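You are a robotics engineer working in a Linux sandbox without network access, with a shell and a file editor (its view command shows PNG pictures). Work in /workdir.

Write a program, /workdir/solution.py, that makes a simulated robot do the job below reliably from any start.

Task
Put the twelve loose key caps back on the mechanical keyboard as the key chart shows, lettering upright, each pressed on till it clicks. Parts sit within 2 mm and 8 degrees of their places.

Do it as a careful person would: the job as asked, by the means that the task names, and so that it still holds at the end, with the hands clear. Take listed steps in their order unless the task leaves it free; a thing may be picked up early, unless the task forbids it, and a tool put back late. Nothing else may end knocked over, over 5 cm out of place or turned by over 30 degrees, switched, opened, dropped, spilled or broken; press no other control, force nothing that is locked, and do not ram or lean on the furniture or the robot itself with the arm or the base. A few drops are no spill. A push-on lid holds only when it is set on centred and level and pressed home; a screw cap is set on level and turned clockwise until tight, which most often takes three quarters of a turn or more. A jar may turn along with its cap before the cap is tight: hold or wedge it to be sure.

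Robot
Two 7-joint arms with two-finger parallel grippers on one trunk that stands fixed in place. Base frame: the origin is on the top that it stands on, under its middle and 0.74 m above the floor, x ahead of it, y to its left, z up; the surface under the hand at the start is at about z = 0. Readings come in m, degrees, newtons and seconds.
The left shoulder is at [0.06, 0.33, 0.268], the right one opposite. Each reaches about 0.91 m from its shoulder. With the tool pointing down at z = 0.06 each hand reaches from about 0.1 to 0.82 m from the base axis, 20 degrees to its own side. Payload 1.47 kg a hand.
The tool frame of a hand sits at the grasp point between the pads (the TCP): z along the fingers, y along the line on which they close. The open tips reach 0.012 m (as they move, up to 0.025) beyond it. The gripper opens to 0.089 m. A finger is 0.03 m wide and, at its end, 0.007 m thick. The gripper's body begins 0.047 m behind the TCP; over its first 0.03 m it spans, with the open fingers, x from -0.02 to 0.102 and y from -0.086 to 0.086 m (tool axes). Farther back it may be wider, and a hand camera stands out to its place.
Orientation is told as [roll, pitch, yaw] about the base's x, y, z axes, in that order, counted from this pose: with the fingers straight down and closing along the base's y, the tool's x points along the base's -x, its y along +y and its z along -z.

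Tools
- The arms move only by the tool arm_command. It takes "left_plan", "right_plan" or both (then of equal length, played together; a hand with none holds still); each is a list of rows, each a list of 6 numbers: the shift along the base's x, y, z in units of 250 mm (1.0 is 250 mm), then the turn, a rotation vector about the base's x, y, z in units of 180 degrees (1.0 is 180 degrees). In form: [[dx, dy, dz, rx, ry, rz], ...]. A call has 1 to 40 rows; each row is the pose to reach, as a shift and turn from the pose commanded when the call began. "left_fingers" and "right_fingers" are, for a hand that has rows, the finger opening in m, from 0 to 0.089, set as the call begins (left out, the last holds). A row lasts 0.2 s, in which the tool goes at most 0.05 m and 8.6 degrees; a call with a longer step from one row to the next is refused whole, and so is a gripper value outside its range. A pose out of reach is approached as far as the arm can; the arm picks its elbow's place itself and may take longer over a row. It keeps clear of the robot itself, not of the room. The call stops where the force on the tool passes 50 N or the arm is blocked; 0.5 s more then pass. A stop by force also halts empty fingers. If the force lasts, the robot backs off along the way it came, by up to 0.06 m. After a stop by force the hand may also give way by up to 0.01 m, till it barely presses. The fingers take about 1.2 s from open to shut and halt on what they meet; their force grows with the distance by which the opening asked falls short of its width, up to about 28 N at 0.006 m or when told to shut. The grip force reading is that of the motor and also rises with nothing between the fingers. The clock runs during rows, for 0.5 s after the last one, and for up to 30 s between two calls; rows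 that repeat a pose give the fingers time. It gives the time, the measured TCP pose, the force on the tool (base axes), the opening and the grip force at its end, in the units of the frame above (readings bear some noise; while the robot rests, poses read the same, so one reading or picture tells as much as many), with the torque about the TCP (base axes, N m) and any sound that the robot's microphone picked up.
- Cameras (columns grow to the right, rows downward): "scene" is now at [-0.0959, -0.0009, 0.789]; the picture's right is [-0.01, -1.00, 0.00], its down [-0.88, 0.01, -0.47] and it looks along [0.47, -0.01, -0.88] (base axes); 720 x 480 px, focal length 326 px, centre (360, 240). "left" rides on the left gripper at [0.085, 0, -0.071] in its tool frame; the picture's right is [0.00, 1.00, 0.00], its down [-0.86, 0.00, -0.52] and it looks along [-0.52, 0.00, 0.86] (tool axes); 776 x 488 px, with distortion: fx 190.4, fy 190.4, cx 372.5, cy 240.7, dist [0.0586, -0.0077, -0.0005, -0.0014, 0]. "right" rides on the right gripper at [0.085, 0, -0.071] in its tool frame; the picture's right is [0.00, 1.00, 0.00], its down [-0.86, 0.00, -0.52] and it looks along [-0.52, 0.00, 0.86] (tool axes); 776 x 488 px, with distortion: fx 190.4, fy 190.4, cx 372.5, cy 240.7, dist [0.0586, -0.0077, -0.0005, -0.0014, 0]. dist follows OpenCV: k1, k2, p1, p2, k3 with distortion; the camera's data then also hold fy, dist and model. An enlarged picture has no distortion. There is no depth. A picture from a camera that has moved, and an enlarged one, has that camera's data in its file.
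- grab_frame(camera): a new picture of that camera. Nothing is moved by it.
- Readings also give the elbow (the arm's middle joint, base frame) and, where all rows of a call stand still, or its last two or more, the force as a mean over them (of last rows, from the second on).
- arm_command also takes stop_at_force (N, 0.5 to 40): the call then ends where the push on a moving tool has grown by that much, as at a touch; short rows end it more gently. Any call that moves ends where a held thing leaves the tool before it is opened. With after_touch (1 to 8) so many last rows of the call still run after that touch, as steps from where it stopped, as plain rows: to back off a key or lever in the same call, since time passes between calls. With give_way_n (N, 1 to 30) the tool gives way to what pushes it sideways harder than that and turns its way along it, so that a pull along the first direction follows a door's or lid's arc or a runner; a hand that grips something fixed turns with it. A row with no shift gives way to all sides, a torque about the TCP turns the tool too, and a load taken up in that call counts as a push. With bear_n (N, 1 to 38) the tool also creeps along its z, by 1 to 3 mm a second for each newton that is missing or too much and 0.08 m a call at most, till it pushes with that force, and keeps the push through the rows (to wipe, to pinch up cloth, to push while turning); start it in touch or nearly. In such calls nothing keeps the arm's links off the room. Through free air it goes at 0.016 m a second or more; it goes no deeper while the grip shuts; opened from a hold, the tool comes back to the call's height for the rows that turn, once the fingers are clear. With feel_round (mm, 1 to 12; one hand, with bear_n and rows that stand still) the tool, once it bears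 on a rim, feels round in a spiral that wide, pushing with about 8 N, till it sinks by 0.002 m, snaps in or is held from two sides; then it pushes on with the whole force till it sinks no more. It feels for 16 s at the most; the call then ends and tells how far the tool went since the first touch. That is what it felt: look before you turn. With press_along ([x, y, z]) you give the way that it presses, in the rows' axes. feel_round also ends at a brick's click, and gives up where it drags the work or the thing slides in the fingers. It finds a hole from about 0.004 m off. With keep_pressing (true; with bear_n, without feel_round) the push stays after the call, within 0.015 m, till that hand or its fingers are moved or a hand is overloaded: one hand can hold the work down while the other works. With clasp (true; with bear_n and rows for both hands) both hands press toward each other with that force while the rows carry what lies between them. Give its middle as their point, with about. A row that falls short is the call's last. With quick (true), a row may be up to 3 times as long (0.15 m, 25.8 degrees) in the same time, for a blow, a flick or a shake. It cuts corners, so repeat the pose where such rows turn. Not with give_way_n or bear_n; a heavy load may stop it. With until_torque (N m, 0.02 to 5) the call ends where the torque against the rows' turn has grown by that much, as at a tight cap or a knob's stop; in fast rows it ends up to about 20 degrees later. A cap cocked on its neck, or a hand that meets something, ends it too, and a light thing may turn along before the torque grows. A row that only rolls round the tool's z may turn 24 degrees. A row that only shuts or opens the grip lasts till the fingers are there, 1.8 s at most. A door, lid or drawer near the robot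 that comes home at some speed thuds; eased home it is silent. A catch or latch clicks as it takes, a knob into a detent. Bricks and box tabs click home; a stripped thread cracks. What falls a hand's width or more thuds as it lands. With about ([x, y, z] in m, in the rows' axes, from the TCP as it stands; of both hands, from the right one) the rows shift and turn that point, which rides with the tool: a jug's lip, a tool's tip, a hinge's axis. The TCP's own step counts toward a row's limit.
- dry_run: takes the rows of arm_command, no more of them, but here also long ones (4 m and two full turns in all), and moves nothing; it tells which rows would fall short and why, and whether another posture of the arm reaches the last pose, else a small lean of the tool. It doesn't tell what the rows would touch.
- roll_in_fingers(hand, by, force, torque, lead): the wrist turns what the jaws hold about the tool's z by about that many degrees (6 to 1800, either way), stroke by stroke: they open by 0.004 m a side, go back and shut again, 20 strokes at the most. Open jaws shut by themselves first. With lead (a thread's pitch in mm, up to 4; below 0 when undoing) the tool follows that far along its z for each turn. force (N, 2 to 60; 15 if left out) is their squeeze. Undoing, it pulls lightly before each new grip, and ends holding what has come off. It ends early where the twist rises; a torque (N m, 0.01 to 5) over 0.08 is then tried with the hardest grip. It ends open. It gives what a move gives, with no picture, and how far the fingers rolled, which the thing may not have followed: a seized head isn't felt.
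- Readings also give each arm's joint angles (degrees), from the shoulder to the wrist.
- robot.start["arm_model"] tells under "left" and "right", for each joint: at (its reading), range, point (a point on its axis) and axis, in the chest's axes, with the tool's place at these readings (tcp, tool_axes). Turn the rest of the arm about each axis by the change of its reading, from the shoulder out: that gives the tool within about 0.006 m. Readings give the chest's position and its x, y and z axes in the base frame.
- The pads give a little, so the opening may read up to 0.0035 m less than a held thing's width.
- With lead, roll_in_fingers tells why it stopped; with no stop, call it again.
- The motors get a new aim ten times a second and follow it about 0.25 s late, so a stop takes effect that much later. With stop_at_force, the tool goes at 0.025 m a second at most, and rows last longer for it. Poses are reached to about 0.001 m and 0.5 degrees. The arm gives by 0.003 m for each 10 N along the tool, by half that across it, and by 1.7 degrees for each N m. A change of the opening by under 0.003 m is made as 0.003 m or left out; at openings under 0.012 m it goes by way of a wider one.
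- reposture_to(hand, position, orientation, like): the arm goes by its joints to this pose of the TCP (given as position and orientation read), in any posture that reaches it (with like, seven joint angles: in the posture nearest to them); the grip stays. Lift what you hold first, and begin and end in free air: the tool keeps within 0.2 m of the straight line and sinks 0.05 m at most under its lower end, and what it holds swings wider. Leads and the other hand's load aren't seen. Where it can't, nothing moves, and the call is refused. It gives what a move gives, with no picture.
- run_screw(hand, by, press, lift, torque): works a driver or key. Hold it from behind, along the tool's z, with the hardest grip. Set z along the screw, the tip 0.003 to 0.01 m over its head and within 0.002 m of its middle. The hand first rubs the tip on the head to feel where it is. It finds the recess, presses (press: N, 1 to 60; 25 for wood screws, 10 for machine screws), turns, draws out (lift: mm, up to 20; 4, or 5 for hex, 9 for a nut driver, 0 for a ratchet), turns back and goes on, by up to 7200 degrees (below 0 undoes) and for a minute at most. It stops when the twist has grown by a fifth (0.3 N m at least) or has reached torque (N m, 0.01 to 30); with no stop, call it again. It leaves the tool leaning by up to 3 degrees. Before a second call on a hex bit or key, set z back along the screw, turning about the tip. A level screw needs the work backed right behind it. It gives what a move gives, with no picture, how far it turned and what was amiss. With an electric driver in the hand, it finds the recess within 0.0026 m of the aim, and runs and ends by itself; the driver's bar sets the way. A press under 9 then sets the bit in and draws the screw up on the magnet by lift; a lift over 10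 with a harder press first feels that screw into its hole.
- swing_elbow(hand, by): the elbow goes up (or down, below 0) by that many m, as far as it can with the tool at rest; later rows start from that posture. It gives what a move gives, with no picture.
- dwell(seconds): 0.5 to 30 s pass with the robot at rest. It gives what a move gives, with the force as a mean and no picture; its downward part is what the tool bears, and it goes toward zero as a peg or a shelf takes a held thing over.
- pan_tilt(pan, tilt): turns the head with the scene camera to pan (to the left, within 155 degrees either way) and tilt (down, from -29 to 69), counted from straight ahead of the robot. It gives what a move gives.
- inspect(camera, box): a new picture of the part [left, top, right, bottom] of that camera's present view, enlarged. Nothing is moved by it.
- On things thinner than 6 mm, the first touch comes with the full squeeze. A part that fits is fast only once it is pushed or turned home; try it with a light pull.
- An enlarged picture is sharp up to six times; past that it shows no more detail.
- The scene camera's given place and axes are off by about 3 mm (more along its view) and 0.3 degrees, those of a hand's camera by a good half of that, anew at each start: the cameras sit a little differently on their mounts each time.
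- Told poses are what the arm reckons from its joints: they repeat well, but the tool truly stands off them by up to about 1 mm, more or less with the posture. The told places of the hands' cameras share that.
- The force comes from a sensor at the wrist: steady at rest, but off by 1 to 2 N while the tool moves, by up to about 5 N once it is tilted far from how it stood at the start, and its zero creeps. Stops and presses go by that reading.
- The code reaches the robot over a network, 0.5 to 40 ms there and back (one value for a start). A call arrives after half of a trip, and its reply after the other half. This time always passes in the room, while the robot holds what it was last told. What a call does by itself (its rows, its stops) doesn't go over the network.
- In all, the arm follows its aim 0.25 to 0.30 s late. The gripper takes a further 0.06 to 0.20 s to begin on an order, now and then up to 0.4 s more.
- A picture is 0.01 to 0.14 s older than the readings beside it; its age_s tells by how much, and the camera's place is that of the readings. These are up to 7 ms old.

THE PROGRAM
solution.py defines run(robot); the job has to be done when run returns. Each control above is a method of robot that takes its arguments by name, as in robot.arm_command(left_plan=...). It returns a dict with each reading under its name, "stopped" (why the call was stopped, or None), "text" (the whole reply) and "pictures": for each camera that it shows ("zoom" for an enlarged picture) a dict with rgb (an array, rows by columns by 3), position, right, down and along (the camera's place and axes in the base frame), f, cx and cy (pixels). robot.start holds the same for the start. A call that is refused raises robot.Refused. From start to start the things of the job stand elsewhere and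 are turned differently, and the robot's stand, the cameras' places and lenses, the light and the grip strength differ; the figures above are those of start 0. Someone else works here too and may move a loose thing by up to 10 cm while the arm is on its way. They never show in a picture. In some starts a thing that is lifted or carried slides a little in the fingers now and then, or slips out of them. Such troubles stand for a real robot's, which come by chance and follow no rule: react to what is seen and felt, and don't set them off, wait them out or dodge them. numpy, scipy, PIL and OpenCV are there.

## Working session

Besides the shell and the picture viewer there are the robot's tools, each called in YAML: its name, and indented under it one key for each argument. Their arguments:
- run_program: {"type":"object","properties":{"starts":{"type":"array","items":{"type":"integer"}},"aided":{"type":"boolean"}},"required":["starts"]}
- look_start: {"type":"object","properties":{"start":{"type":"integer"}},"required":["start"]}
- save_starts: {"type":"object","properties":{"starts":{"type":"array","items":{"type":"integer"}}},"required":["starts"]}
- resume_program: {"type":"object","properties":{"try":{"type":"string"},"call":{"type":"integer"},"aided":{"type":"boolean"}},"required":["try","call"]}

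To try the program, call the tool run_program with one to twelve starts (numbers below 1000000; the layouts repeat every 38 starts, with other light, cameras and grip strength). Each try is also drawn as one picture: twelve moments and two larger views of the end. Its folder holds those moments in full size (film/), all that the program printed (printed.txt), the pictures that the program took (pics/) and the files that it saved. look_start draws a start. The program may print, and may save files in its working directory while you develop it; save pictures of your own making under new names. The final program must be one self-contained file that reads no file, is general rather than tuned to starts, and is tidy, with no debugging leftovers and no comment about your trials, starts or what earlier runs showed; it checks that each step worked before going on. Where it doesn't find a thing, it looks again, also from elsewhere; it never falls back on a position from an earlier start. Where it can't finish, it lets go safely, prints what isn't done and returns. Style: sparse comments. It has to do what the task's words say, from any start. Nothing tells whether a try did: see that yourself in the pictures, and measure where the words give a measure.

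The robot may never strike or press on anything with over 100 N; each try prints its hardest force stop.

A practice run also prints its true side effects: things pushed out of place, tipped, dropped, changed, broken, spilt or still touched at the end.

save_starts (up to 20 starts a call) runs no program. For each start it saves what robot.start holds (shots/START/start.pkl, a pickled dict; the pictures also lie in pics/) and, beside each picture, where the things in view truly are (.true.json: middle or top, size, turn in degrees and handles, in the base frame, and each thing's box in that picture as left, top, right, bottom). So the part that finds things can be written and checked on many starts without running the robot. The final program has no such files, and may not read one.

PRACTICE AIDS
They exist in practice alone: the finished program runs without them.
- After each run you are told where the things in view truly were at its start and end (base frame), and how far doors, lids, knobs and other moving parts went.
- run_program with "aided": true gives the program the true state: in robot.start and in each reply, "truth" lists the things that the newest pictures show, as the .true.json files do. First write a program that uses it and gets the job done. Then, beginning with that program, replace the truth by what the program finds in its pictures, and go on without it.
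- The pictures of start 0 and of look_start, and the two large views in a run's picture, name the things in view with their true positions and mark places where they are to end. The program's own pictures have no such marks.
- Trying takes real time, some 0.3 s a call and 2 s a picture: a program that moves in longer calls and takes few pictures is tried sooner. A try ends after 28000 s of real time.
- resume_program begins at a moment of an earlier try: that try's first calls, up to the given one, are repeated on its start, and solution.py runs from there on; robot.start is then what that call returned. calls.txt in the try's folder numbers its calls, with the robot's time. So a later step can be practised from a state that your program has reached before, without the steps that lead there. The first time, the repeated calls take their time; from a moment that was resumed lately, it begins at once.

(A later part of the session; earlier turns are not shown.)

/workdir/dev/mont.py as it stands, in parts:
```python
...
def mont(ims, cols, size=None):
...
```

```bash
cd /workdir; ls; ls dev src runs; cat src/p1_geom.py
```

```text
dev
pics
runs
shots
solution.py
src
start0
dev:
a.png
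body0.py
e1.py
e2.py
e3.py
e4.py
e5.py
k0.py
kin0.py
lay.png
lay.py
m0.png
m1.png
m2.png
m3.png
mont.py
ov.py
ov2.py
reach.py
xlib.py

runs:
003_start8
004_start0
005_start0
006_start0
007_start0
008_start0
009_start26
010_start13

src:
p1_geom.py
p2_arm.py
"""Puts the twelve loose F-row key caps back on the keyboard."""
import itertools
from dataclasses import dataclass, field

import cv2
import numpy as np
from scipy import ndimage
from scipy.optimize import least_squares
from scipy.sparse.csgraph import dijkstra
from scipy.spatial.transform import Rotation

HANDS = ("left", "right")
UP = np.array([0.0, 0.0, 1.0])
TOOL_DOWN = np.diag([-1.0, 1.0, -1.0])
TIP = 0.025  # fingertips beyond the TCP at a cap's width

# Cap axes: x along the lettering, y toward its top, z up, origin in the middle of the rim.
CAP_WIDTH, CAP_HEIGHT = 0.018, 0.0117
GRIP_HEIGHT = 0.0055  # fingertips above the rim

# Keyboard axes: x along the rows, y toward the F row, origin under its middle.
PITCH = 0.01905
CASE = np.array([0.362, 0.144, 0.019])
KEY_TOP, SEAT_Z, STEM_Z = 0.036, 0.0242, 0.027
ROW_Y = 0.0548
SLOT_X = (np.array([2.5, 3.5, 4.5, 5.5, 7, 8, 9, 10, 11.5, 12.5, 13.5, 14.5]) - 9.125) * PITCH
CHART = np.array([0.42, 0.143, 0.179])


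class Trouble(Exception):
    """A step did not work out."""


def turn(axis, degrees):
    return Rotation.from_euler(axis, degrees, degrees=True).as_matrix()


def rotvec(R):
    return Rotation.from_matrix(R).as_rotvec(degrees=True)


def angle(R):
    return np.degrees(np.arccos(np.clip((np.trace(R, axis1=-2, axis2=-1) - 1) / 2, -1, 1)))


def wrap(degrees):
    return (degrees + 180) % 360 - 180


def norm(v):
    return np.linalg.norm(v, axis=-1)


@dataclass(eq=False)
class Pose:
    p: np.ndarray
    R: np.ndarray

    @staticmethod
    def flat(x, y, yaw, z=0.0):
        return Pose(np.array([x, y, z], float), turn("z", yaw))

    def __mul__(self, other):
        return Pose(self.p + self.R @ other.p, self.R @ other.R)

    def inverse(self):
        return Pose(-self.R.T @ self.p, self.R.T)

    def world(self, points):
        return np.asarray(points) @ self.R.T + self.p

    def local(self, points):
        return (np.asarray(points) - self.p) @ self.R

    def shifted(self, by):
        return Pose(self.p + by, self.R)

    @property
    def yaw(self):
        return np.degrees(np.arctan2(self.R[1, 0], self.R[0, 0]))


def box_distance(points, low, high):
    d = np.maximum(np.asarray(low) - points, points - np.asarray(high))
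    return norm(np.maximum(d, 0)) + np.minimum(d.max(-1), 0)


def capsule_distance(points, a, b, radius):
    """Distances (..., points, capsules) from points to the capsules' skins."""
    d = b - a
    length2 = np.maximum((d * d).sum(-1), 1e-9)[..., None, :]
    along = points @ np.swapaxes(d, -1, -2) - (a * d).sum(-1)[..., None, :]
    t = np.clip(along / length2, 0, 1)
    far2 = (points ** 2).sum(-1)[..., None] - 2 * points @ np.swapaxes(a, -1, -2) + (a * a).sum(-1)[..., None, :]
    return np.sqrt(np.maximum(far2 + t * (t * length2 - 2 * along), 0)) - radius
```

```bash
cd /workdir; cat src/p2_arm.py
```

```text
# ---------------------------------------------------------------- the robot's body

# Capsules (link, end, end, radius), from the shoulder, with the arm stretched upward.
ARM_SHAPE = [
    (0, (0, 0, -0.25), (0, 0, -0.06), 0.047),
    (0, (0, 0, -0.285), (0, 0, -0.285), 0.068),
    (0, (-0.085, -0.015, -0.243), (-0.085, 0.015, -0.243), 0.014),
    (0, (-0.06, -0.015, -0.243), (-0.06, 0.015, -0.243), 0.016),
    (1, (0, -0.012, 0), (0, 0.03, 0), 0.05),
    (2, (0, 0.092, -0.008), (0, 0.092, 0.115), 0.042),
    (2, (0, 0.06, 0.115), (0, 0, 0.115), 0.046),
    (2, (0, 0, 0.115), (0, 0, 0.19), 0.044),
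    (3, (0, 0, 0.19), (0.03, 0.03, 0.285), 0.042),
    (3, (0.0525, 0.025, 0.293), (0.0525, -0.04, 0.293), 0.046),
    (4, (0.0525, -0.082, 0.293), (-0.025, -0.082, 0.355), 0.038),
    (4, (-0.025, -0.06, 0.355), (-0.025, 0, 0.355), 0.042),
    (4, (-0.025, 0, 0.355), (-0.025, 0, 0.48), 0.042),
    (5, (-0.025, 0, 0.48), (-0.025, -0.01, 0.52), 0.04),
    (5, (-0.025, -0.035, 0.53), (-0.025, -0.052, 0.635), 0.031),
    (6, (-0.025, 0.008, 0.635), (-0.102, 0.008, 0.635), 0.043),
    (6, (-0.04, 0, 0.65), (-0.101, 0, 0.69), 0.036),
    (6, (-0.101, 0, 0.64), (-0.101, 0, 0.715), 0.038),
]
MAST_SHAPE = [
    ((0, 0, 0), (0, 0, 0.01), 0.055),
    ((0, 0, 0.04), (0, 0, 0.07), 0.04),
    ((-0.08, -0.013, 0.098), (0.06, -0.013, 0.098), 0.016),
    ((-0.08, 0.013, 0.098), (0.06, 0.013, 0.098), 0.016),
    ((-0.005, 0, 0.11), (-0.135, 0, 0.76), 0.022),
]
HEAD_SHAPE = [((-0.13, -0.04, 0.81), (-0.13, 0.04, 0.81), 0.07)]


def gripper_shape(width):
    """Capsules (end, end, radius) in the tool's axes."""
    half = width / 2
    tip = TIP - 0.055 + np.sqrt(0.055 ** 2 - (half - 0.009) ** 2)
    shape = [
        ((0.005, -0.028, -0.07), (0.005, 0.028, -0.07), 0.025),
        ((0.002, -0.022, -0.098), (0.002, 0.022, -0.098), 0.03),
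        ((0, -0.012, -0.127), (0, 0.012, -0.127), 0.036),
        ((-0.011, -0.04, -0.055), (-0.011, 0.04, -0.055), 0.01),
        ((0.021, -0.04, -0.055), (0.021, 0.04, -0.055), 0.01),
        ((0, -0.045, -0.165), (0, -0.045, -0.165), 0.012),
        ((0.092, 0, -0.082), (0.092, 0, -0.082), 0.022),
        ((0.04, 0, -0.12), (0.075, 0, -0.098), 0.009),
    ]
    for s in (-1, 1):
        knuckle = (0, s * (0.05 + 0.33 * width), -0.045)
        for x, y, z, r in ((0.0125, 0.0035, 0.0035, 0.0035), (0.01, 0.007, 0.018, 0.007),
                           (0.01, 0.007, 0.031, 0.007), (0.008, 0.009, 0.046, 0.01)):
            shape.append(((-x, s * (half + y), tip - z), (x, s * (half + y), tip - z), r))
        shape += [((0, s * (half + 0.02), tip - 0.052), knuckle, 0.007),
                  (knuckle, (0, s * 0.05, -0.066), 0.007),
                  ((-0.045, s * 0.007, -0.091), (-0.045, s * 0.007, -0.107), 0.014)]
    return shape


def stack(shape):
    return [np.array(column, float) for column in zip(*shape)]


def balls_along(a, b, radius):
    """Fills capsules with balls; gives their middles and the capsule of each."""
    counts = np.ceil(norm(b - a) / np.maximum(radius, 0.009)).astype(int) + 1
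    return (np.concatenate([np.linspace(*ends) for ends in zip(a, b, counts)]),
            np.repeat(np.arange(len(a)), counts))


class Arm:
    """Kinematics and shape of one arm; joint angles are in degrees, one row per posture."""

    def __init__(self, model, chest):
        points, axes = np.array(model["point"], float), np.array(model["axis"], float)
        axes /= norm(axes)[:, None]
        tool = Pose(np.array(model["tcp"], float), np.array(model["tool_axes"], float).T)
        for j, at in enumerate(model["at"]):
            R = Rotation.from_rotvec(-at * axes[j], degrees=True).as_matrix()
            back = Pose(points[j] - R @ points[j], R)
            points[j + 1:], axes[j + 1:], tool = back.world(points[j + 1:]), axes[j + 1:] @ R.T, back * tool
        self.points, self.axes = points + chest, axes
        self.tool0 = Pose(tool.p + chest, Rotation.from_matrix(tool.R).as_matrix())
        self.shoulder = self.points[0]
        self.skew = np.array([np.cross(np.eye(3), axis) for axis in axes])
        self.sign = np.where(axes[:, 2] < -0.5, -1.0, 1.0)
        self.low, self.high = np.array(model["range"], float).T
        self.shapes = {}

    def links(self, q):
        q = np.radians(np.atleast_2d(q))[:, :, None, None]
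        steps = np.eye(3) + np.sin(q) * self.skew + (1 - np.cos(q)) * (self.skew @ self.skew)
        R, t = np.empty((len(q), 8, 3, 3)), np.zeros((len(q), 8, 3))
        R[:, 0] = np.eye(3)
        for j in range(7):
            R[:, j + 1] = R[:, j] @ steps[:, j]
            t[:, j + 1] = t[:, j] + (R[:, j] - R[:, j + 1]) @ self.points[j]
        return R, t

    def tools(self, q):
        R, t = self.links(q)
        return R[:, 7] @ self.tool0.p + t[:, 7], R[:, 7] @ self.tool0.R

    def tool(self, q):
        p, R = self.tools(q)
        return Pose(p[0], R[0])

    def solve(self, p, R, q, steps=16):
        """Damped least squares from the postures q; gives the results and which of them are there."""
        q = np.array(np.atleast_2d(q), float)
        for _ in range(steps):
            turns, t = self.links(q)
            at, axes_now = turns[:, 7] @ self.tool0.p + t[:, 7], turns[:, 7] @ self.tool0.R
            error = np.hstack([p - at, 0.15 * np.cross(axes_now, R, axis=-2).sum(-1)])
            axes = (turns[:, :7] @ self.axes[..., None])[..., 0]
            pivots = (turns[:, :7] @ self.points[..., None])[..., 0] + t[:, :7]
            J = np.concatenate([np.cross(axes, at[:, None] - pivots), 0.3 * axes], 2)
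            J[(q <= self.low + 2) | (q >= self.high - 2)] *= 0.05
            step = np.degrees(J @ np.linalg.solve(J.swapaxes(1, 2) @ J + 1e-4 * np.eye(6), error[..., None]))[..., 0]
            step *= 25 / np.maximum(np.abs(step).max(1, keepdims=True), 25)
            q = np.clip(q + step, self.low + 2, self.high - 2)
        return q, (norm(error) < 5e-4) & (angle(axes_now.swapaxes(1, 2) @ R) < 1)

    def postures(self, poses, swivels=(0, -30, 30), wrists=(1,)):
        """Postures for these tool poses, with the index of the pose that each reaches."""
        index, swivel, wrist = np.array(list(itertools.product(range(len(poses)), swivels, wrists))).T
        p, R = np.array([x.p for x in poses])[index], np.array([x.R for x in poses])[index]
        reach = p - 0.25 * R[:, :, 2] - self.shoulder
        radius = norm(reach[:, :2])
        q = np.zeros((len(p), 7))
        q[:, 0] = wrap(np.degrees(np.arctan2(reach[:, 1], reach[:, 0])) - swivel)
        q[:, 1] = np.interp(radius, [0.2, 0.5, 0.75], [-25, 20, 60])
        q[:, 2] = swivel
        q[:, 3] = np.interp(radius, [0.2, 0.5, 0.75], [175, 120, 50])
        rest = self.links(q * self.sign)[0][:, 4].swapaxes(1, 2) @ R @ self.tool0.R.T
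        q[:, 4] = np.degrees(np.arctan2(wrist * rest[:, 1, 2], wrist * rest[:, 0, 2]))
        q[:, 5] = wrist * np.degrees(np.arccos(np.clip(rest[:, 2, 2], -1, 1)))
        q[:, 6] = np.degrees(np.arctan2(wrist * rest[:, 2, 1], -wrist * rest[:, 2, 0]))
        q, there = self.solve(p, R, np.clip(q * self.sign, self.low + 3, self.high - 3))
        return q[there], index[there]

    def shape(self, width):
        key = round(width, 3)
        if key not in self.shapes:
            link, a, b, radius = stack(ARM_SHAPE)
            hand_a, hand_b, hand_radius = stack(gripper_shape(key))
            link = np.r_[link, [7] * len(hand_a)].astype(int)
            a = np.r_[a + self.shoulder, self.tool0.world(hand_a)]
            b = np.r_[b + self.shoulder, self.tool0.world(hand_b)]
            radius = np.r_[radius, hand_radius]
            self.shapes[key] = link, a, b, radius, *balls_along(a, b, radius)
        return self.shapes[key]

    @staticmethod
    def carry(frames, link, points):
        R, t = frames
        return np.concatenate([points[link == j] @ R[:, j].swapaxes(1, 2) + t[:, j, None] for j in range(8)], 1)

    def capsules(self, q, width):
        link, a, b, radius, _, _ = self.shape(width)
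        frames = self.links(q)
        return self.carry(frames, link, a), self.carry(frames, link, b), radius, link

    def balls(self, q, width):
        link, _, _, radius, middles, owner = self.shape(width)
        return self.carry(self.links(q), link[owner], middles), radius[owner], link[owner]


class Room:
    """What stands on and round the desk."""

    CELL = 0.005
    CORNER = np.array([-0.25, -1.15])
    GRID = (230, 460)
    CLUTTER_HEIGHT = 0.32

    def __init__(self):
        self.walls = []
        self.keyboard = self.chart = self.clutter = None

    def cells(self):
        i, j = np.indices(self.GRID)
        return np.dstack([i * self.CELL + self.CORNER[0], j * self.CELL + self.CORNER[1], np.zeros(self.GRID)])

    def index(self, points):
        ij = np.rint((points[..., :2] - self.CORNER) / self.CELL).astype(int)
        return np.clip(ij[..., 0], 0, self.GRID[0] - 1), np.clip(ij[..., 1], 0, self.GRID[1] - 1)

    def to_keyboard(self, points):
        local = self.keyboard.local(points)
        half = CASE / 2
        return np.minimum(box_distance(local, [-half[0], -half[1], -1], [half[0], half[1], CASE[2]]),
                          box_distance(local, [-0.174, -0.064, 0], [0.174, 0.064, KEY_TOP]))

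    def to_chart(self, points):
        x, y, z = np.moveaxis(np.abs(self.chart.local(points)), -1, 0)
        half, height = CHART[1] / 2, CHART[2]
        face = (y * height + (z - height) * half) / np.hypot(half, height)
        d = np.stack([x - CHART[0] / 2, np.maximum(face, z - height)], -1)
        return norm(np.maximum(d, 0)) + np.minimum(d.max(-1), 0)

    def to_things(self, points):
        d = np.full(points.shape[:-1], 1.0)
        if self.keyboard is not None:
            d = np.minimum(d, self.to_keyboard(points))
        if self.chart is not None:
            d = np.minimum(d, self.to_chart(points) - 0.003)
        return d

    def to_walls(self, points):
        d = np.full(points.shape[:-1], 1.0)
        for outward, offset in self.walls:
            d = np.minimum(d, offset - points[..., :2] @ outward)
        return d

    def to_clutter(self, points):
        if self.clutter is None:
            return np.full(points.shape[:-1], 1.0)
        return np.hypot(self.clutter[self.index(points)], np.maximum(points[..., 2] - self.CLUTTER_HEIGHT, 0))


class Space:
    """Clearances of one arm's postures from the room and from the rest of the robot."""

    def __init__(self, arm, room, width, fixed, caps=(), laden=False):
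        self.arm, self.room, self.width, self.fixed, self.laden = arm, room, width, fixed, laden
        self.caps = np.reshape(caps, (-1, 3))
        self.rng = np.random.default_rng(0)

    def from_room(self, middles, radius, link):
        """Room left by the balls; the fingers may come closer to things than the arm may."""
        finger = (radius < 0.0075)
        spare = np.where(link < 7, 0.015, np.where(finger, 0.0, 0.003))
        d = np.minimum(self.room.to_things(middles) - spare, self.room.to_walls(middles) - 0.005)
        d = np.minimum(d, np.where(link > 2, self.room.to_clutter(middles) - 0.005, 1))
        d = np.minimum(d, middles[..., 2] + np.where(finger, 0.008, -spare))
        low = middles[..., 2] - radius < 0.05
        if len(self.caps) and low.any():
            d[low] = np.minimum(d[low], norm(middles[low][:, None] - self.caps).min(1) - 0.012)
        return (d - radius).min(-1)

    def gripper(self, poses):
        """Clearances (room, robot) of the bare gripper at these poses."""
        a, b, radius = stack(gripper_shape(self.width) + [((0, 0, -0.16), (0, 0, -0.24), 0.038)])
        middles, owner = balls_along(a, b, radius)
        middles, radius = np.array([pose.world(middles) for pose in poses]), radius[owner]
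        a, b, thick, link = self.arm.capsules(np.zeros(7), self.width)
        base = [np.r_[own[link == 0], rest] for own, rest in zip((a[0], b[0], thick), self.fixed)]
        return (self.from_room(middles, radius, np.full(len(radius), 7)),
                (capsule_distance(middles, *base).min(2) - radius).min(1))

    def clearances(self, q):
        """Clearances (room, robot) of these postures."""
        middles, radius, link = self.arm.balls(q, self.width)
        middles, radius, link = middles[:, link > 1], radius[link > 1], link[link > 1]
        room = self.from_room(middles, radius, link)
        if self.laden:
            p, R = self.arm.tools(q)
            room = np.minimum(room, self.from_room((p + TIP * R[:, :, 2])[:, None], np.array([0.011]), np.array([7])))
        robot = (capsule_distance(middles, *self.fixed).min(2) - radius).min(1)
        a, b, thick, part = self.arm.capsules(q, self.width)
        for moving, met in ((link > 4, part < 3), (link == 7, (part == 3) | (part == 4))):
            d = capsule_distance(middles[:, moving], a[:, met], b[:, met], thick[met]).min(2)
            robot = np.minimum(robot, (d - radius[moving]).min(1))
        return room, robot

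    def route(self, start, goal):
        """Postures that lead from start to goal in straight, clear joint moves."""
        wanted = np.array([0.018, 0.03])[:, None]
        ends = np.array([start, goal])
        tight = np.minimum(np.array(self.clearances(ends)) - 0.002, wanted)
        end_tools = self.arm.tools(ends)[0]

        def clear(q):
            off = norm(self.arm.tools(q)[0][:, None] - end_tools) + 0.001 * np.abs(q[:, None] - ends).max(2)
            needed = np.minimum((tight[:, None] + 0.1 * np.maximum(off - 0.02, 0)).min(2), wanted)
            return (np.array(self.clearances(q)) >= needed).all(0)

        def joined(a, b):
            line = np.linspace(a, b, int(np.ceil(np.abs(b - a) @ [.4, .4, .25, .25, .1, .1, .1] / 1.2)) + 2)
            return clear(line[::5]).all() and clear(line).all()

        if joined(start, goal):
            return [goal]
        nodes, known = ends, {}
        for scatter in (12, 25, 45):
            fresh = self.samples(ends, scatter)
            nodes = np.r_[nodes, fresh[clear(fresh)]]
            cost = norm((nodes[:, None] - nodes) * [1.5, 1.5, 1, 1, 0.7, 0.7, 0.4]) + 20
            for (i, j), good in known.items():
                cost[i, j] = cost[j, i] = cost[i, j] if good else np.inf
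            for _ in range(150):
                lengths, before = dijkstra(cost, indices=0, return_predecessors=True)
                if np.isinf(lengths[1]):
                    break
                path = [1]
                while path[-1]:
                    path.append(before[path[-1]])
                for i, j in zip(path, path[1:]):
                    if (i, j) not in known:
                        known[i, j] = known[j, i] = joined(nodes[i], nodes[j])
                    if not known[i, j]:
                        cost[i, j] = cost[j, i] = np.inf
                        break
                else:
                    return list(nodes[path[-2::-1]])
        return None

    def samples(self, ends, scatter):
        rng = self.rng
        between = ends[0] + np.clip(rng.uniform(-0.2, 1.2, (90, 1)), 0, 1) * (ends[1] - ends[0])
        p, R = self.arm.tools(between[:50])
        p += rng.normal(0, scatter / 500, p.shape) + UP * rng.uniform(0, scatter / 100, (len(p), 1))
        raised = self.arm.solve(p, R, between[:50], 8)[0]
        loose = between[50:] + rng.normal(0, scatter, (40, 7)) - [0, scatter / 2, 0, scatter, 0, 0, 0]
        return np.clip(np.r_[raised, loose], self.arm.low + 4, self.arm.high - 4)
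```

```bash
cd /workdir; cat dev/xlib.py; cat dev/lay.py; cat dev/mont.py; cat dev/reach.py
```

```text
import numpy as np, time, cv2, pickle
from scipy.spatial.transform import Rotation as Rot
np.set_printoptions(precision=4,suppress=True,linewidth=200)
R0=np.diag([-1.,1,-1])
def rz(a): return Rot.from_euler('z',a,degrees=True).as_matrix()
def ry(a): return Rot.from_euler('y',a,degrees=True).as_matrix()
def rx(a): return Rot.from_euler('x',a,degrees=True).as_matrix()
def down(yaw): return rz(yaw)@R0
class X:
    def __init__(s,robot):
        s.r=robot; s.last=robot.start; s.cmd={}
        for h in('left','right'): s.sync(h)
    def pose(s,h):
        return np.array(s.last[h+'_position']),Rot.from_euler('xyz',s.last[h+'_orientation'],degrees=True).as_matrix()@R0
    def sync(s,h): s.cmd[h]=s.pose(h)
    def show(s,h,tag=''):
        l=s.last
        extra={k:v for k,v in l.items() if not k.startswith(('left_','right_','chest','head','left joints','right joints')) and k not in('text','truth','pictures','t','arm_model') and v}
        print(tag,'t',l['t'],l[h+'_position'],l[h+'_orientation'],'F',l[h+'_force'],'w',l[h+'_width'],l[h+'_grasp_force'],'q',l[h+'_joint angles'],extra)
    def go(s,h,p=None,R=None,w=None,step=0.03,hold=0,tag='',**kw):
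        p0,Ra=s.cmd[h]
        p=p0 if p is None else np.array(p,float); R=Ra if R is None else R
        rv=Rot.from_matrix(R@Ra.T).as_rotvec(degrees=True); d=p-p0
        n=int(max(1,np.ceil(np.linalg.norm(d)/step),np.ceil(np.linalg.norm(rv)/8)))
        rows=[list(np.r_[d/.25,rv/180]*(i+1)/n) for i in range(n)]
        rows+=[rows[-1]]*hold
        a={h+'_plan':rows}
        if w is not None: a[h+'_fingers']=w
        s.last=s.r.arm_command(**a,**kw)
        s.cmd[h]=(p,R)
        if s.last['stopped'] or kw: s.sync(h)
        if tag is not None: s.show(h,tag)
        return s.last
    def rel(s,h,d,**kw): return s.go(h,s.cmd[h][0]+np.array(d),**kw)
    def fine(s,h,p,n=2):
        for i in range(n):
            e=np.array(p)-s.pose(h)[0]
            if np.abs(e).max()<0.00015: break
            s.rel(h,e,hold=2,tag=None)
    def rep(s,h,p,R,like=None,tag='rep'):
        a=dict(hand=h,position=list(map(float,p)),orientation=list(Rot.from_matrix(R@R0.T).as_euler('xyz',degrees=True)))
        if like is not None: a['like']=list(map(float,like))
        try: s.last=s.r.reposture_to(**a)
        except s.r.Refused as e: print('REFUSED',e); return False
        s.cmd[h]=(np.array(p,float),R); s.show(h,tag); return True
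    def zoom(s,cam,box): return s.r.inspect(camera=cam,box=[int(b) for b in box])
    def caps(s,r=None):
        r=r or s.last
        return [(t['centre'],t['yaw'],t['tilt']) for t in r['truth'] if t['name']=='key cap']
import json,pickle,numpy as np,cv2
from mont import mont
def things(s):
    out=[]
    for c in('scene','left','right'):
        for x in json.load(open(f'../shots/{s}/pics/000_{c}.true.json'))['things']:
            if not any(y['name']==x['name'] and y['centre']==x['centre'] for y in out): out.append(x)
    return out
if __name__=='__main__':
    ims=[]
    for s in range(38):
        t=things(s); st=pickle.load(open(f'../shots/{s}/start.pkl','rb'))
        im=np.full((210,390,3),255,np.uint8)
        P=lambda x,y:(int(165-y*250),int(175-x*250))
        for y in(.33,-.33): cv2.circle(im,P(.06,y),int(.063*250),(128,128,128),1)
        cv2.circle(im,P(-0.02,0),10,(0,0,0),1)
        for x in t:
            if x['name']=='key cap': cv2.circle(im,P(*x['centre'][:2]),2,(0,0,255),-1)
            else:
                a=np.radians(x['yaw']);R=np.array([[np.cos(a),-np.sin(a)],[np.sin(a),np.cos(a)]])
                c=[P(*(np.array(x['centre'][:2])+R@(np.array(x['size'][:2])*k/2))) for k in([1,1],[1,-1],[-1,-1],[-1,1])]
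                cv2.polylines(im,[np.array(c)],True,(255,0,0),1)
        for h in('left','right'): cv2.drawMarker(im,P(*st[h+'_position'][:2]),(0,160,0),0,8)
        cv2.putText(im,f"{s} n={sum(x['name']=='key cap' for x in t)}",(5,15),0,.5,(0,0,0),1); cv2.rectangle(im,(0,0),(389,209),(0,0,0))
        ims.append(im)
        print(s,[(x['centre'][:2],x['yaw']) for x in t if x['name']=='mechanical keyboard'],st['left_position'],st['left_orientation'],st['right_position'],st['right_orientation'],st['head pan, tilt'],st['pictures']['scene']['position'],st['pictures']['scene']['f'],st['pictures']['left']['f'],st['pictures']['right']['f'])
    cv2.imwrite('lay.png',mont(ims,5))
import sys, cv2, numpy as np
def mont(ims, cols, size=None):
    if size: ims=[cv2.resize(i,size,interpolation=cv2.INTER_AREA) for i in ims]
    h=max(i.shape[0] for i in ims); w=max(i.shape[1] for i in ims)
    rows=(len(ims)+cols-1)//cols
    out=np.zeros((rows*h,cols*w,3),np.uint8)
    for k,i in enumerate(ims):
        if i.ndim==2: i=cv2.cvtColor(i,cv2.COLOR_GRAY2BGR)
        out[k//cols*h:k//cols*h+i.shape[0],k%cols*w:k%cols*w+i.shape[1]]=i
    return out
import pickle,json,time
exec(open('../src/p1_geom.py').read()+open('../src/p2_arm.py').read())
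from lay import things
st=pickle.load(open('../shots/0/start.pkl','rb'))
arms={h:Arm(st['arm_model'][h],np.array(st['chest position'])) for h in HANDS}
def fixed(h):
    o=arms['left' if h=='right' else 'right']
    a,b,r,l=o.capsules(np.zeros(7),0.03); m=stack(MAST_SHAPE+HEAD_SHAPE)
    return [np.r_[x[l==0],y] for x,y in zip((a[0],b[0],r),m)]
def grip(side,tilt,skew=0,roll=0):
    R=turn('z',side+skew)@TOOL_DOWN@turn('y',tilt)@turn('x',roll)
    t=np.radians(abs(tilt))
    low=np.interp(abs(tilt),[0,20],[GRIP_HEIGHT,0.002])+0.016*np.sin(np.radians(abs(roll)))
    corner=np.array([0.016*np.sign(R[2,0])*-1*(tilt!=0),0,TIP])
    along=np.interp(abs(tilt),[0,10,45],[0,0.012,0.004])
    d=R@np.array([corner[0],0,0]); d[2]=0; d=d/(norm(d)+1e-9)
    return Pose(d*along+UP*low-R@corner,R)
if __name__=='__main__':
  for s in range(38):
    T=things(s); room=Room(); caps=[t for t in T if t['name']=='key cap']
    kb=[t for t in T if t['name']=='mechanical keyboard']; ch=[t for t in T if t['name']=='key chart']
    c=np.array([t['centre'] for t in caps])
    if kb: room.keyboard=Pose.flat(*kb[0]['centre'][:2],kb[0]['yaw'])
    else:
        best=max([(Room.to_keyboard(type('A',(),dict(keyboard=Pose.flat(.28,y,-90))),c).min(),y) for y in(-.3,-.35,-.4)]); room.keyboard=Pose.flat(.28,best[1],-90)
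    if ch: room.chart=Pose.flat(*ch[0]['centre'][:2],ch[0]['yaw'])
    k=room.keyboard.p
    room.walls=[(np.array([1.,0]),k[0]+.465),(np.array([0,-1.]),-k[1]+.59)]
    out=[];t0=time.time()
    for i,t in enumerate(caps):
        cap=Pose.flat(*t['centre'][:2],t['yaw'])
        res=None
        for tier,opts in enumerate([[(sd,0,0) for sd in(0,180)],[(sd,0,0) for sd in(90,270)],[(sd,tl,0) for sd in(0,90,180,270) for tl in(-50,-40,-30,-20,-10,10,20,30,40,50)],[(sd,tl,sk) for sd in(0,90,180,270) for tl in(-50,-40,-30,-20,-10,0,10,20,30,40,50) for sk in(-30,-15,15,30)]]):
            best=(-1,)
            for h in HANDS:
                sp=Space(arms[h],room,0.028,fixed(h),np.delete(c,i,0))
                poses=[cap*grip(*o) for o in opts]
                a,b=sp.gripper(poses); ok=np.flatnonzero((a>0.002)&(b>0.0))
                if not len(ok): continue
                q,ix=arms[h].postures([poses[j] for j in ok],wrists=(1,-1))
                if not len(q): continue
                a,b=sp.clearances(q); sc=np.where(a>0.002,b,-1); j=sc.argmax()
                if sc[j]>best[0]: best=(round(sc[j],3),round(a[j],3),h,opts[ok[ix[j]]],np.round(q[j]).astype(int).tolist())
            if res is None or best[0]>res[1][0]: res=(tier,best)
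            if best[0]>0.02: break
        out.append(res[0])
        if res[0]>=2 or res[1][0]<0.02: print('   ',t['centre'][:2],t['yaw'],'base',round(min(norm(c[i,:2]-[.06,y]) for y in(.33,-.33)),3),'mast',round(norm(c[i,:2]),3),res)
    print(s,out,'kb',round(room.to_keyboard(c).min(),3),'chart',room.chart and round(room.to_chart(c).min(),3),'pair',round((norm(c[:,None]-c)+np.eye(len(c))).min(),3),round(time.time()-t0,1))
```

View /workdir/start0/pics/000_scene.png

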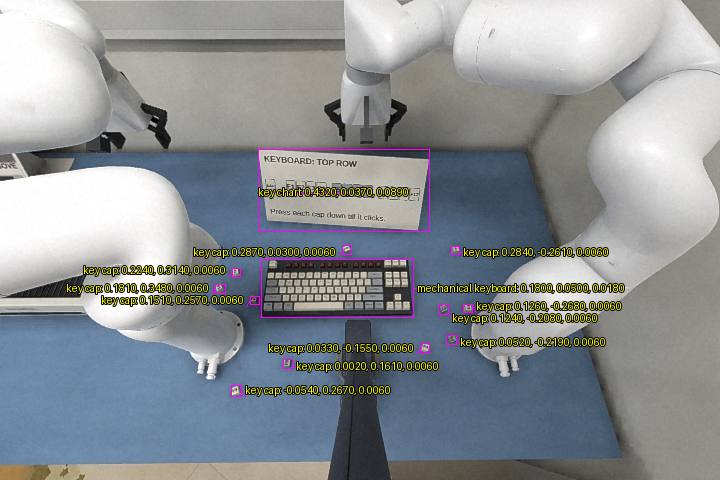

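```bash
cd /workdir; cat dev/e5.py; cat dev/kin0.py; cat dev/e2.py; ls runs/005_start0 runs/005_start0/pics runs/010_start13; python3 -c "
import json;print(json.dumps(json.load(open('shots/0/pics/000_scene.true.json')))[:2500])"
```

```text
def aim(z,up):
    z=np.array(z,float); z/=np.linalg.norm(z); xx=np.array(up,float); xx-=z*(xx@z); xx/=np.linalg.norm(xx)
    return np.c_[xx,np.cross(z,xx),z]
def run(robot):
    x=X(robot); st=robot.start
    C={h:Chain(st['arm_model'][h],np.array(st['chest position'])) for h in('left','right')}
    log=[]
    def toq(h,q):
        p,R=C[h].tool(q); return x.rep(h,p[0],R[0],like=q)
    def nat(h,p,R):
        c=C[h]; az=np.degrees(np.arctan2(p[1]-c.P[0,1],p[0]-c.P[0,0]))
        seeds=np.array([[az+d,-10,0,130,b,60,a] for a in(-120,0,120) for b in (-60,0,60) for d in(-30,0,30)])*c.sign
        q,e=c.ik(np.array(p),R,seeds); i=np.argmin(e+1e-5*np.abs(q[:,2]))
        return q[i]
    def snap(cam,box=None):
        r=robot.grab_frame(camera=cam) if box is None else x.zoom(cam,box)
        log.append(dict(pic=list(r['pictures'].values())[0],**{k:x.last[k] for k in('left_joint angles','right_joint angles','left_width','right_width')}))
    x.last=robot.pan_tilt(pan=-50,tilt=35)
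    toq('left',nat('left',[0.42,0.05,0.42],aim([-0.25,-1,-0.1],[1,0,0])))
    for q in ([0,0,0,100,0,80,0],[-40,0,0,100,0,80,90],[-90,-10,0,110,0,80,0],[45,-50,0,150,0,80,0],[20,-50,90,150,0,0,0]):
        toq('right',np.array(q,float)); snap('scene'); snap('left')
    x.go('right',w=0.03,hold=6)
    toq('left',nat('left',[0.42,0.03,0.27],aim([0,-1,0],[0,0,1])))
    for a in (0,90,135,-45):
        toq('right',nat('right',[0.42,-0.3,0.25],down(a))); snap('left',[230,0,520,280]); snap('scene')
    pickle.dump(log,open('log.pkl','wb'))
class Chain:
    def __init__(self, model, chest):
        P = np.array(model['point'], float); A = np.array(model['axis'], float)
        tcp = np.array(model['tcp'], float); T = np.array(model['tool_axes'], float).T
        A /= np.linalg.norm(A, axis=1, keepdims=True)
        for j in range(7):
            R = Rot.from_rotvec(-np.radians(model['at'][j]) * A[j]).as_matrix()
            P[j+1:] = (P[j+1:]-P[j]) @ R.T + P[j]; A[j+1:] = A[j+1:] @ R.T
            tcp = R @ (tcp-P[j]) + P[j]; T = R @ T
        self.P, self.A, self.tcp, self.T = P+chest, A, tcp+chest, Rot.from_matrix(T).as_matrix()
        self.K = np.array([np.cross(np.eye(3), a) for a in A])
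        self.K2 = self.K @ self.K
        self.lim = np.array(model['range'], float)
        self.sign = np.where(A[:,2] < -0.5, -1., 1.)
    def links(self, q):
        q = np.radians(np.atleast_2d(q)); n = len(q)
        R = np.empty((n,8,3,3)); t = np.empty((n,8,3)); R[:,0] = np.eye(3); t[:,0] = 0
        for j in range(7):
            r = np.eye(3) + np.sin(q[:,j,None,None])*self.K[j] + (1-np.cos(q[:,j,None,None]))*self.K2[j]
            R[:,j+1] = R[:,j] @ r
            t[:,j+1] = t[:,j] + (R[:,j]-R[:,j+1]) @ self.P[j]
        return R, t
    def tool(self, q):
        R, t = self.links(q)
        return R[:,7] @ self.tcp + t[:,7], R[:,7] @ self.T
    def ik(self, p, Rt, q, iters=40):
        q = np.array(np.atleast_2d(q), float)
        for _ in range(iters):
            R, t = self.links(q)
            pos = R[:,7] @ self.tcp + t[:,7]
            e = np.concatenate([p-pos, 0.3*Rot.from_matrix(Rt @ (R[:,7] @ self.T).transpose(0,2,1)).as_rotvec()], 1)
            ax = np.einsum('njab,jb->nja', R[:,:7], self.A)
            pt = np.einsum('njab,jb->nja', R[:,:7], self.P) + t[:,:7]
            J = np.concatenate([np.cross(ax, pos[:,None]-pt), 0.3*ax], 2)
            d = np.degrees((J @ np.linalg.solve(J.transpose(0,2,1) @ J + 1e-4*np.eye(6), e[...,None]))[...,0])
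            q = np.clip(q + d*np.minimum(1, 25/(np.abs(d).max(1,keepdims=True)+1e-9)), self.lim[:,0]+1, self.lim[:,1]-1)
        return q, np.linalg.norm(e, axis=1)
def mine(r): return [(t['centre'],t['yaw'],t['tilt'],t['foot_top_z']) for t in r['truth'] if t['name']=='key cap' and t['centre'][2]>0.015]
def run(robot):
    x=X(robot); h='right'
    x.go(h,[0.2324,-0.0333,0.068],down(-90),hold=2)
    x.fine(h,[0.2324,-0.0333,0.068]); x.show(h)
    r=x.zoom(h,[320,210,425,320]); print(mine(r))
    for i in range(26):
        r=x.rel(h,[0,0,-0.0007],hold=2,tag=None)
        print(r[h+'_position'],r[h+'_force'],r[h+'_width'],mine(r),r.get('sound'),[k for k in r if 'sound' in k or 'hear' in k or 'micro' in k])
        if 'click' in r['text']: print(r['text'])
        if i%6==5: x.zoom(h,[320,210,425,320])
        if abs(r[h+'_force'][2])>30: break
    x.go(h,w=0.024,hold=4)
    r=x.zoom(h,[320,210,425,320]); print(mine(r))
    x.rel(h,[0,0,0.02])
    r=x.zoom(h,[320,210,425,320]); print(mine(r))
runs/005_start0:
calls.txt
film
film.png
pics
printed.txt
solution.py

runs/005_start0/pics:
000_left.json
000_left.png
000_right.json
000_right.png
000_scene.json
000_scene.png
022_zoom.json
022_zoom.png
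027_zoom.json
027_zoom.png
029_zoom.json
029_zoom.png
031_zoom.json
031_zoom.png
034_zoom.json
034_zoom.png
035_right.json
035_right.png
039_left.json
039_left.png
040_zoom.json
040_zoom.png

runs/010_start13:
calls.txt
film
film.png
log.pkl
pics
printed.txt
solution.py
{"time_s": 0.0, "things": [{"name": "key cap", "centre": [0.181, 0.348, 0.006], "size": [0.018, 0.018, 0.012], "yaw": -142.0, "tilt": 0, "foot_top_z": [0.0, 0.012], "box": [215, 284, 225, 293]}, {"name": "key cap", "centre": [0.151, 0.257, 0.006], "size": [0.018, 0.018, 0.012], "yaw": -92.0, "tilt": 0, "foot_top_z": [0.0, 0.012], "box": [250, 296, 259, 304]}, {"name": "key cap", "centre": [0.126, -0.268, 0.006], "size": [0.018, 0.018, 0.012], "yaw": 178.0, "tilt": 0, "foot_top_z": [0.0, 0.012], "box": [463, 304, 472, 312]}, {"name": "key cap", "centre": [0.033, -0.155, 0.006], "size": [0.018, 0.018, 0.012], "yaw": -111.0, "tilt": 0, "foot_top_z": [0.0, 0.012], "box": [420, 343, 429, 353]}, {"name": "key cap", "centre": [0.052, -0.219, 0.006], "size": [0.018, 0.018, 0.012], "yaw": 22.0, "tilt": 0, "foot_top_z": [0.0, 0.012], "box": [446, 335, 456, 344]}, {"name": "key cap", "centre": [0.29, 0.37, 0.006], "size": [0.018, 0.018, 0.012], "yaw": 106.0, "tilt": 0, "foot_top_z": [0.0, 0.012]}, {"name": "key cap", "centre": [0.124, -0.208, 0.006], "size": [0.018, 0.018, 0.012], "yaw": 115.0, "tilt": 0, "foot_top_z": [0.0, 0.012], "box": [438, 304, 448, 314]}, {"name": "key cap", "centre": [0.002, 0.161, 0.006], "size": [0.018, 0.018, 0.012], "yaw": -6.0, "tilt": 0, "foot_top_z": [0.0, 0.012], "box": [283, 359, 292, 368]}, {"name": "key cap", "centre": [-0.054, 0.267, 0.006], "size": [0.018, 0.018, 0.012], "yaw": -69.0, "tilt": 0, "foot_top_z": [0.0, 0.012], "box": [231, 385, 241, 396]}, {"name": "key cap", "centre":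 [0.224, 0.314, 0.006], "size": [0.018, 0.018, 0.012], "yaw": 15.0, "tilt": 0, "foot_top_z": [0.0, 0.012], "box": [232, 268, 240, 277]}, {"name": "key cap", "centre": [0.284, -0.261, 0.006], "size": [0.018, 0.018, 0.012], "yaw": 7.0, "tilt": 0, "foot_top_z": [0.0, 0.012], "box": [451, 246, 459, 254]}, {"name": "key cap", "centre": [0.287, 0.03, 0.006], "size": [0.018, 0.018, 0.012], "yaw": -62.0, "tilt": 0, "foot_top_z": [0.0, 0.012], "box": [342, 245, 351, 254]}, {"name": "key chart", "centre": [0.432, 0.037, 0.089], "size": [0.42, 0.143, 0.179], "yaw": -95.0, "tilt": 0, "foot_top_z": [0.0, 0.179], "box": [258, 149, 429, 231]}, {"name": "mechanical keyboard", "centre": [0.18, 0.05, 0.018], "size": [0.362, 0.144, 0.036], "yaw": -90.0, "tilt": 0, "foot_top_z": [0.0, 0.036], "box": [261, 259, 413, 317]}, {"name": "colour ink cartridge", "centre": [0.221, 0.749, 0.11], "size": [0.031, 0.053, 0.052], "yaw": -90.0, "tilt": 0, "foot_top_z": [0.084, 0.136]}, {
```

```bash
cd /workdir; cat runs/005_start0/pics/029_zoom.json; echo; cat runs/005_start0/pics/035_right.json; echo; cat runs/005_start0/calls.txt | cut -c1-200 | sed -n 18,42p; cd dev; python3 -c "
from mont import mont; import cv2
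cv2.imwrite('a.png',mont([cv2.imread('../runs/005_start0/pics/%s.png'%n) for n in('022_zoom','027_zoom','029_zoom','034_zoom')],2))"
```

```text
{"position": [0.2008, -0.2732, 0.102], "right": [-0.126, 0.9921, 0.0031], "down": [0.8502, 0.1064, 0.5156], "along": [0.5111, 0.0676, -0.8569], "f": 670.2, "cx": 378.9, "cy": 142.8, "age_s": 0.04}
{"position": [0.2342, 0.0836, 0.1566], "right": [1.0, 0.0034, -0.0015], "down": [0.0037, -0.8565, 0.516], "along": [0.0004, -0.516, -0.8565], "f": 190.4, "cx": 372.5, "cy": 240.7, "fy": 190.4, "dist": [0.0586, -0.0077, -0.0005, -0.0014, 0], "model": "radial", "age_s": 0.038}
18 30.0 s arm_command
19 31.1 s arm_command
20 32.2 s arm_command
21 32.3 s inspect
22 34.6 s arm_command
23 34.6 s inspect
24 35.6 s arm_command
25 35.6 s inspect
26 39.1 s arm_command
27 39.1 s inspect
28 39.1 s grab_frame
29 41.3 s arm_command
30 44.2 s arm_command
31 44.2 s grab_frame
32 44.2 s inspect
```

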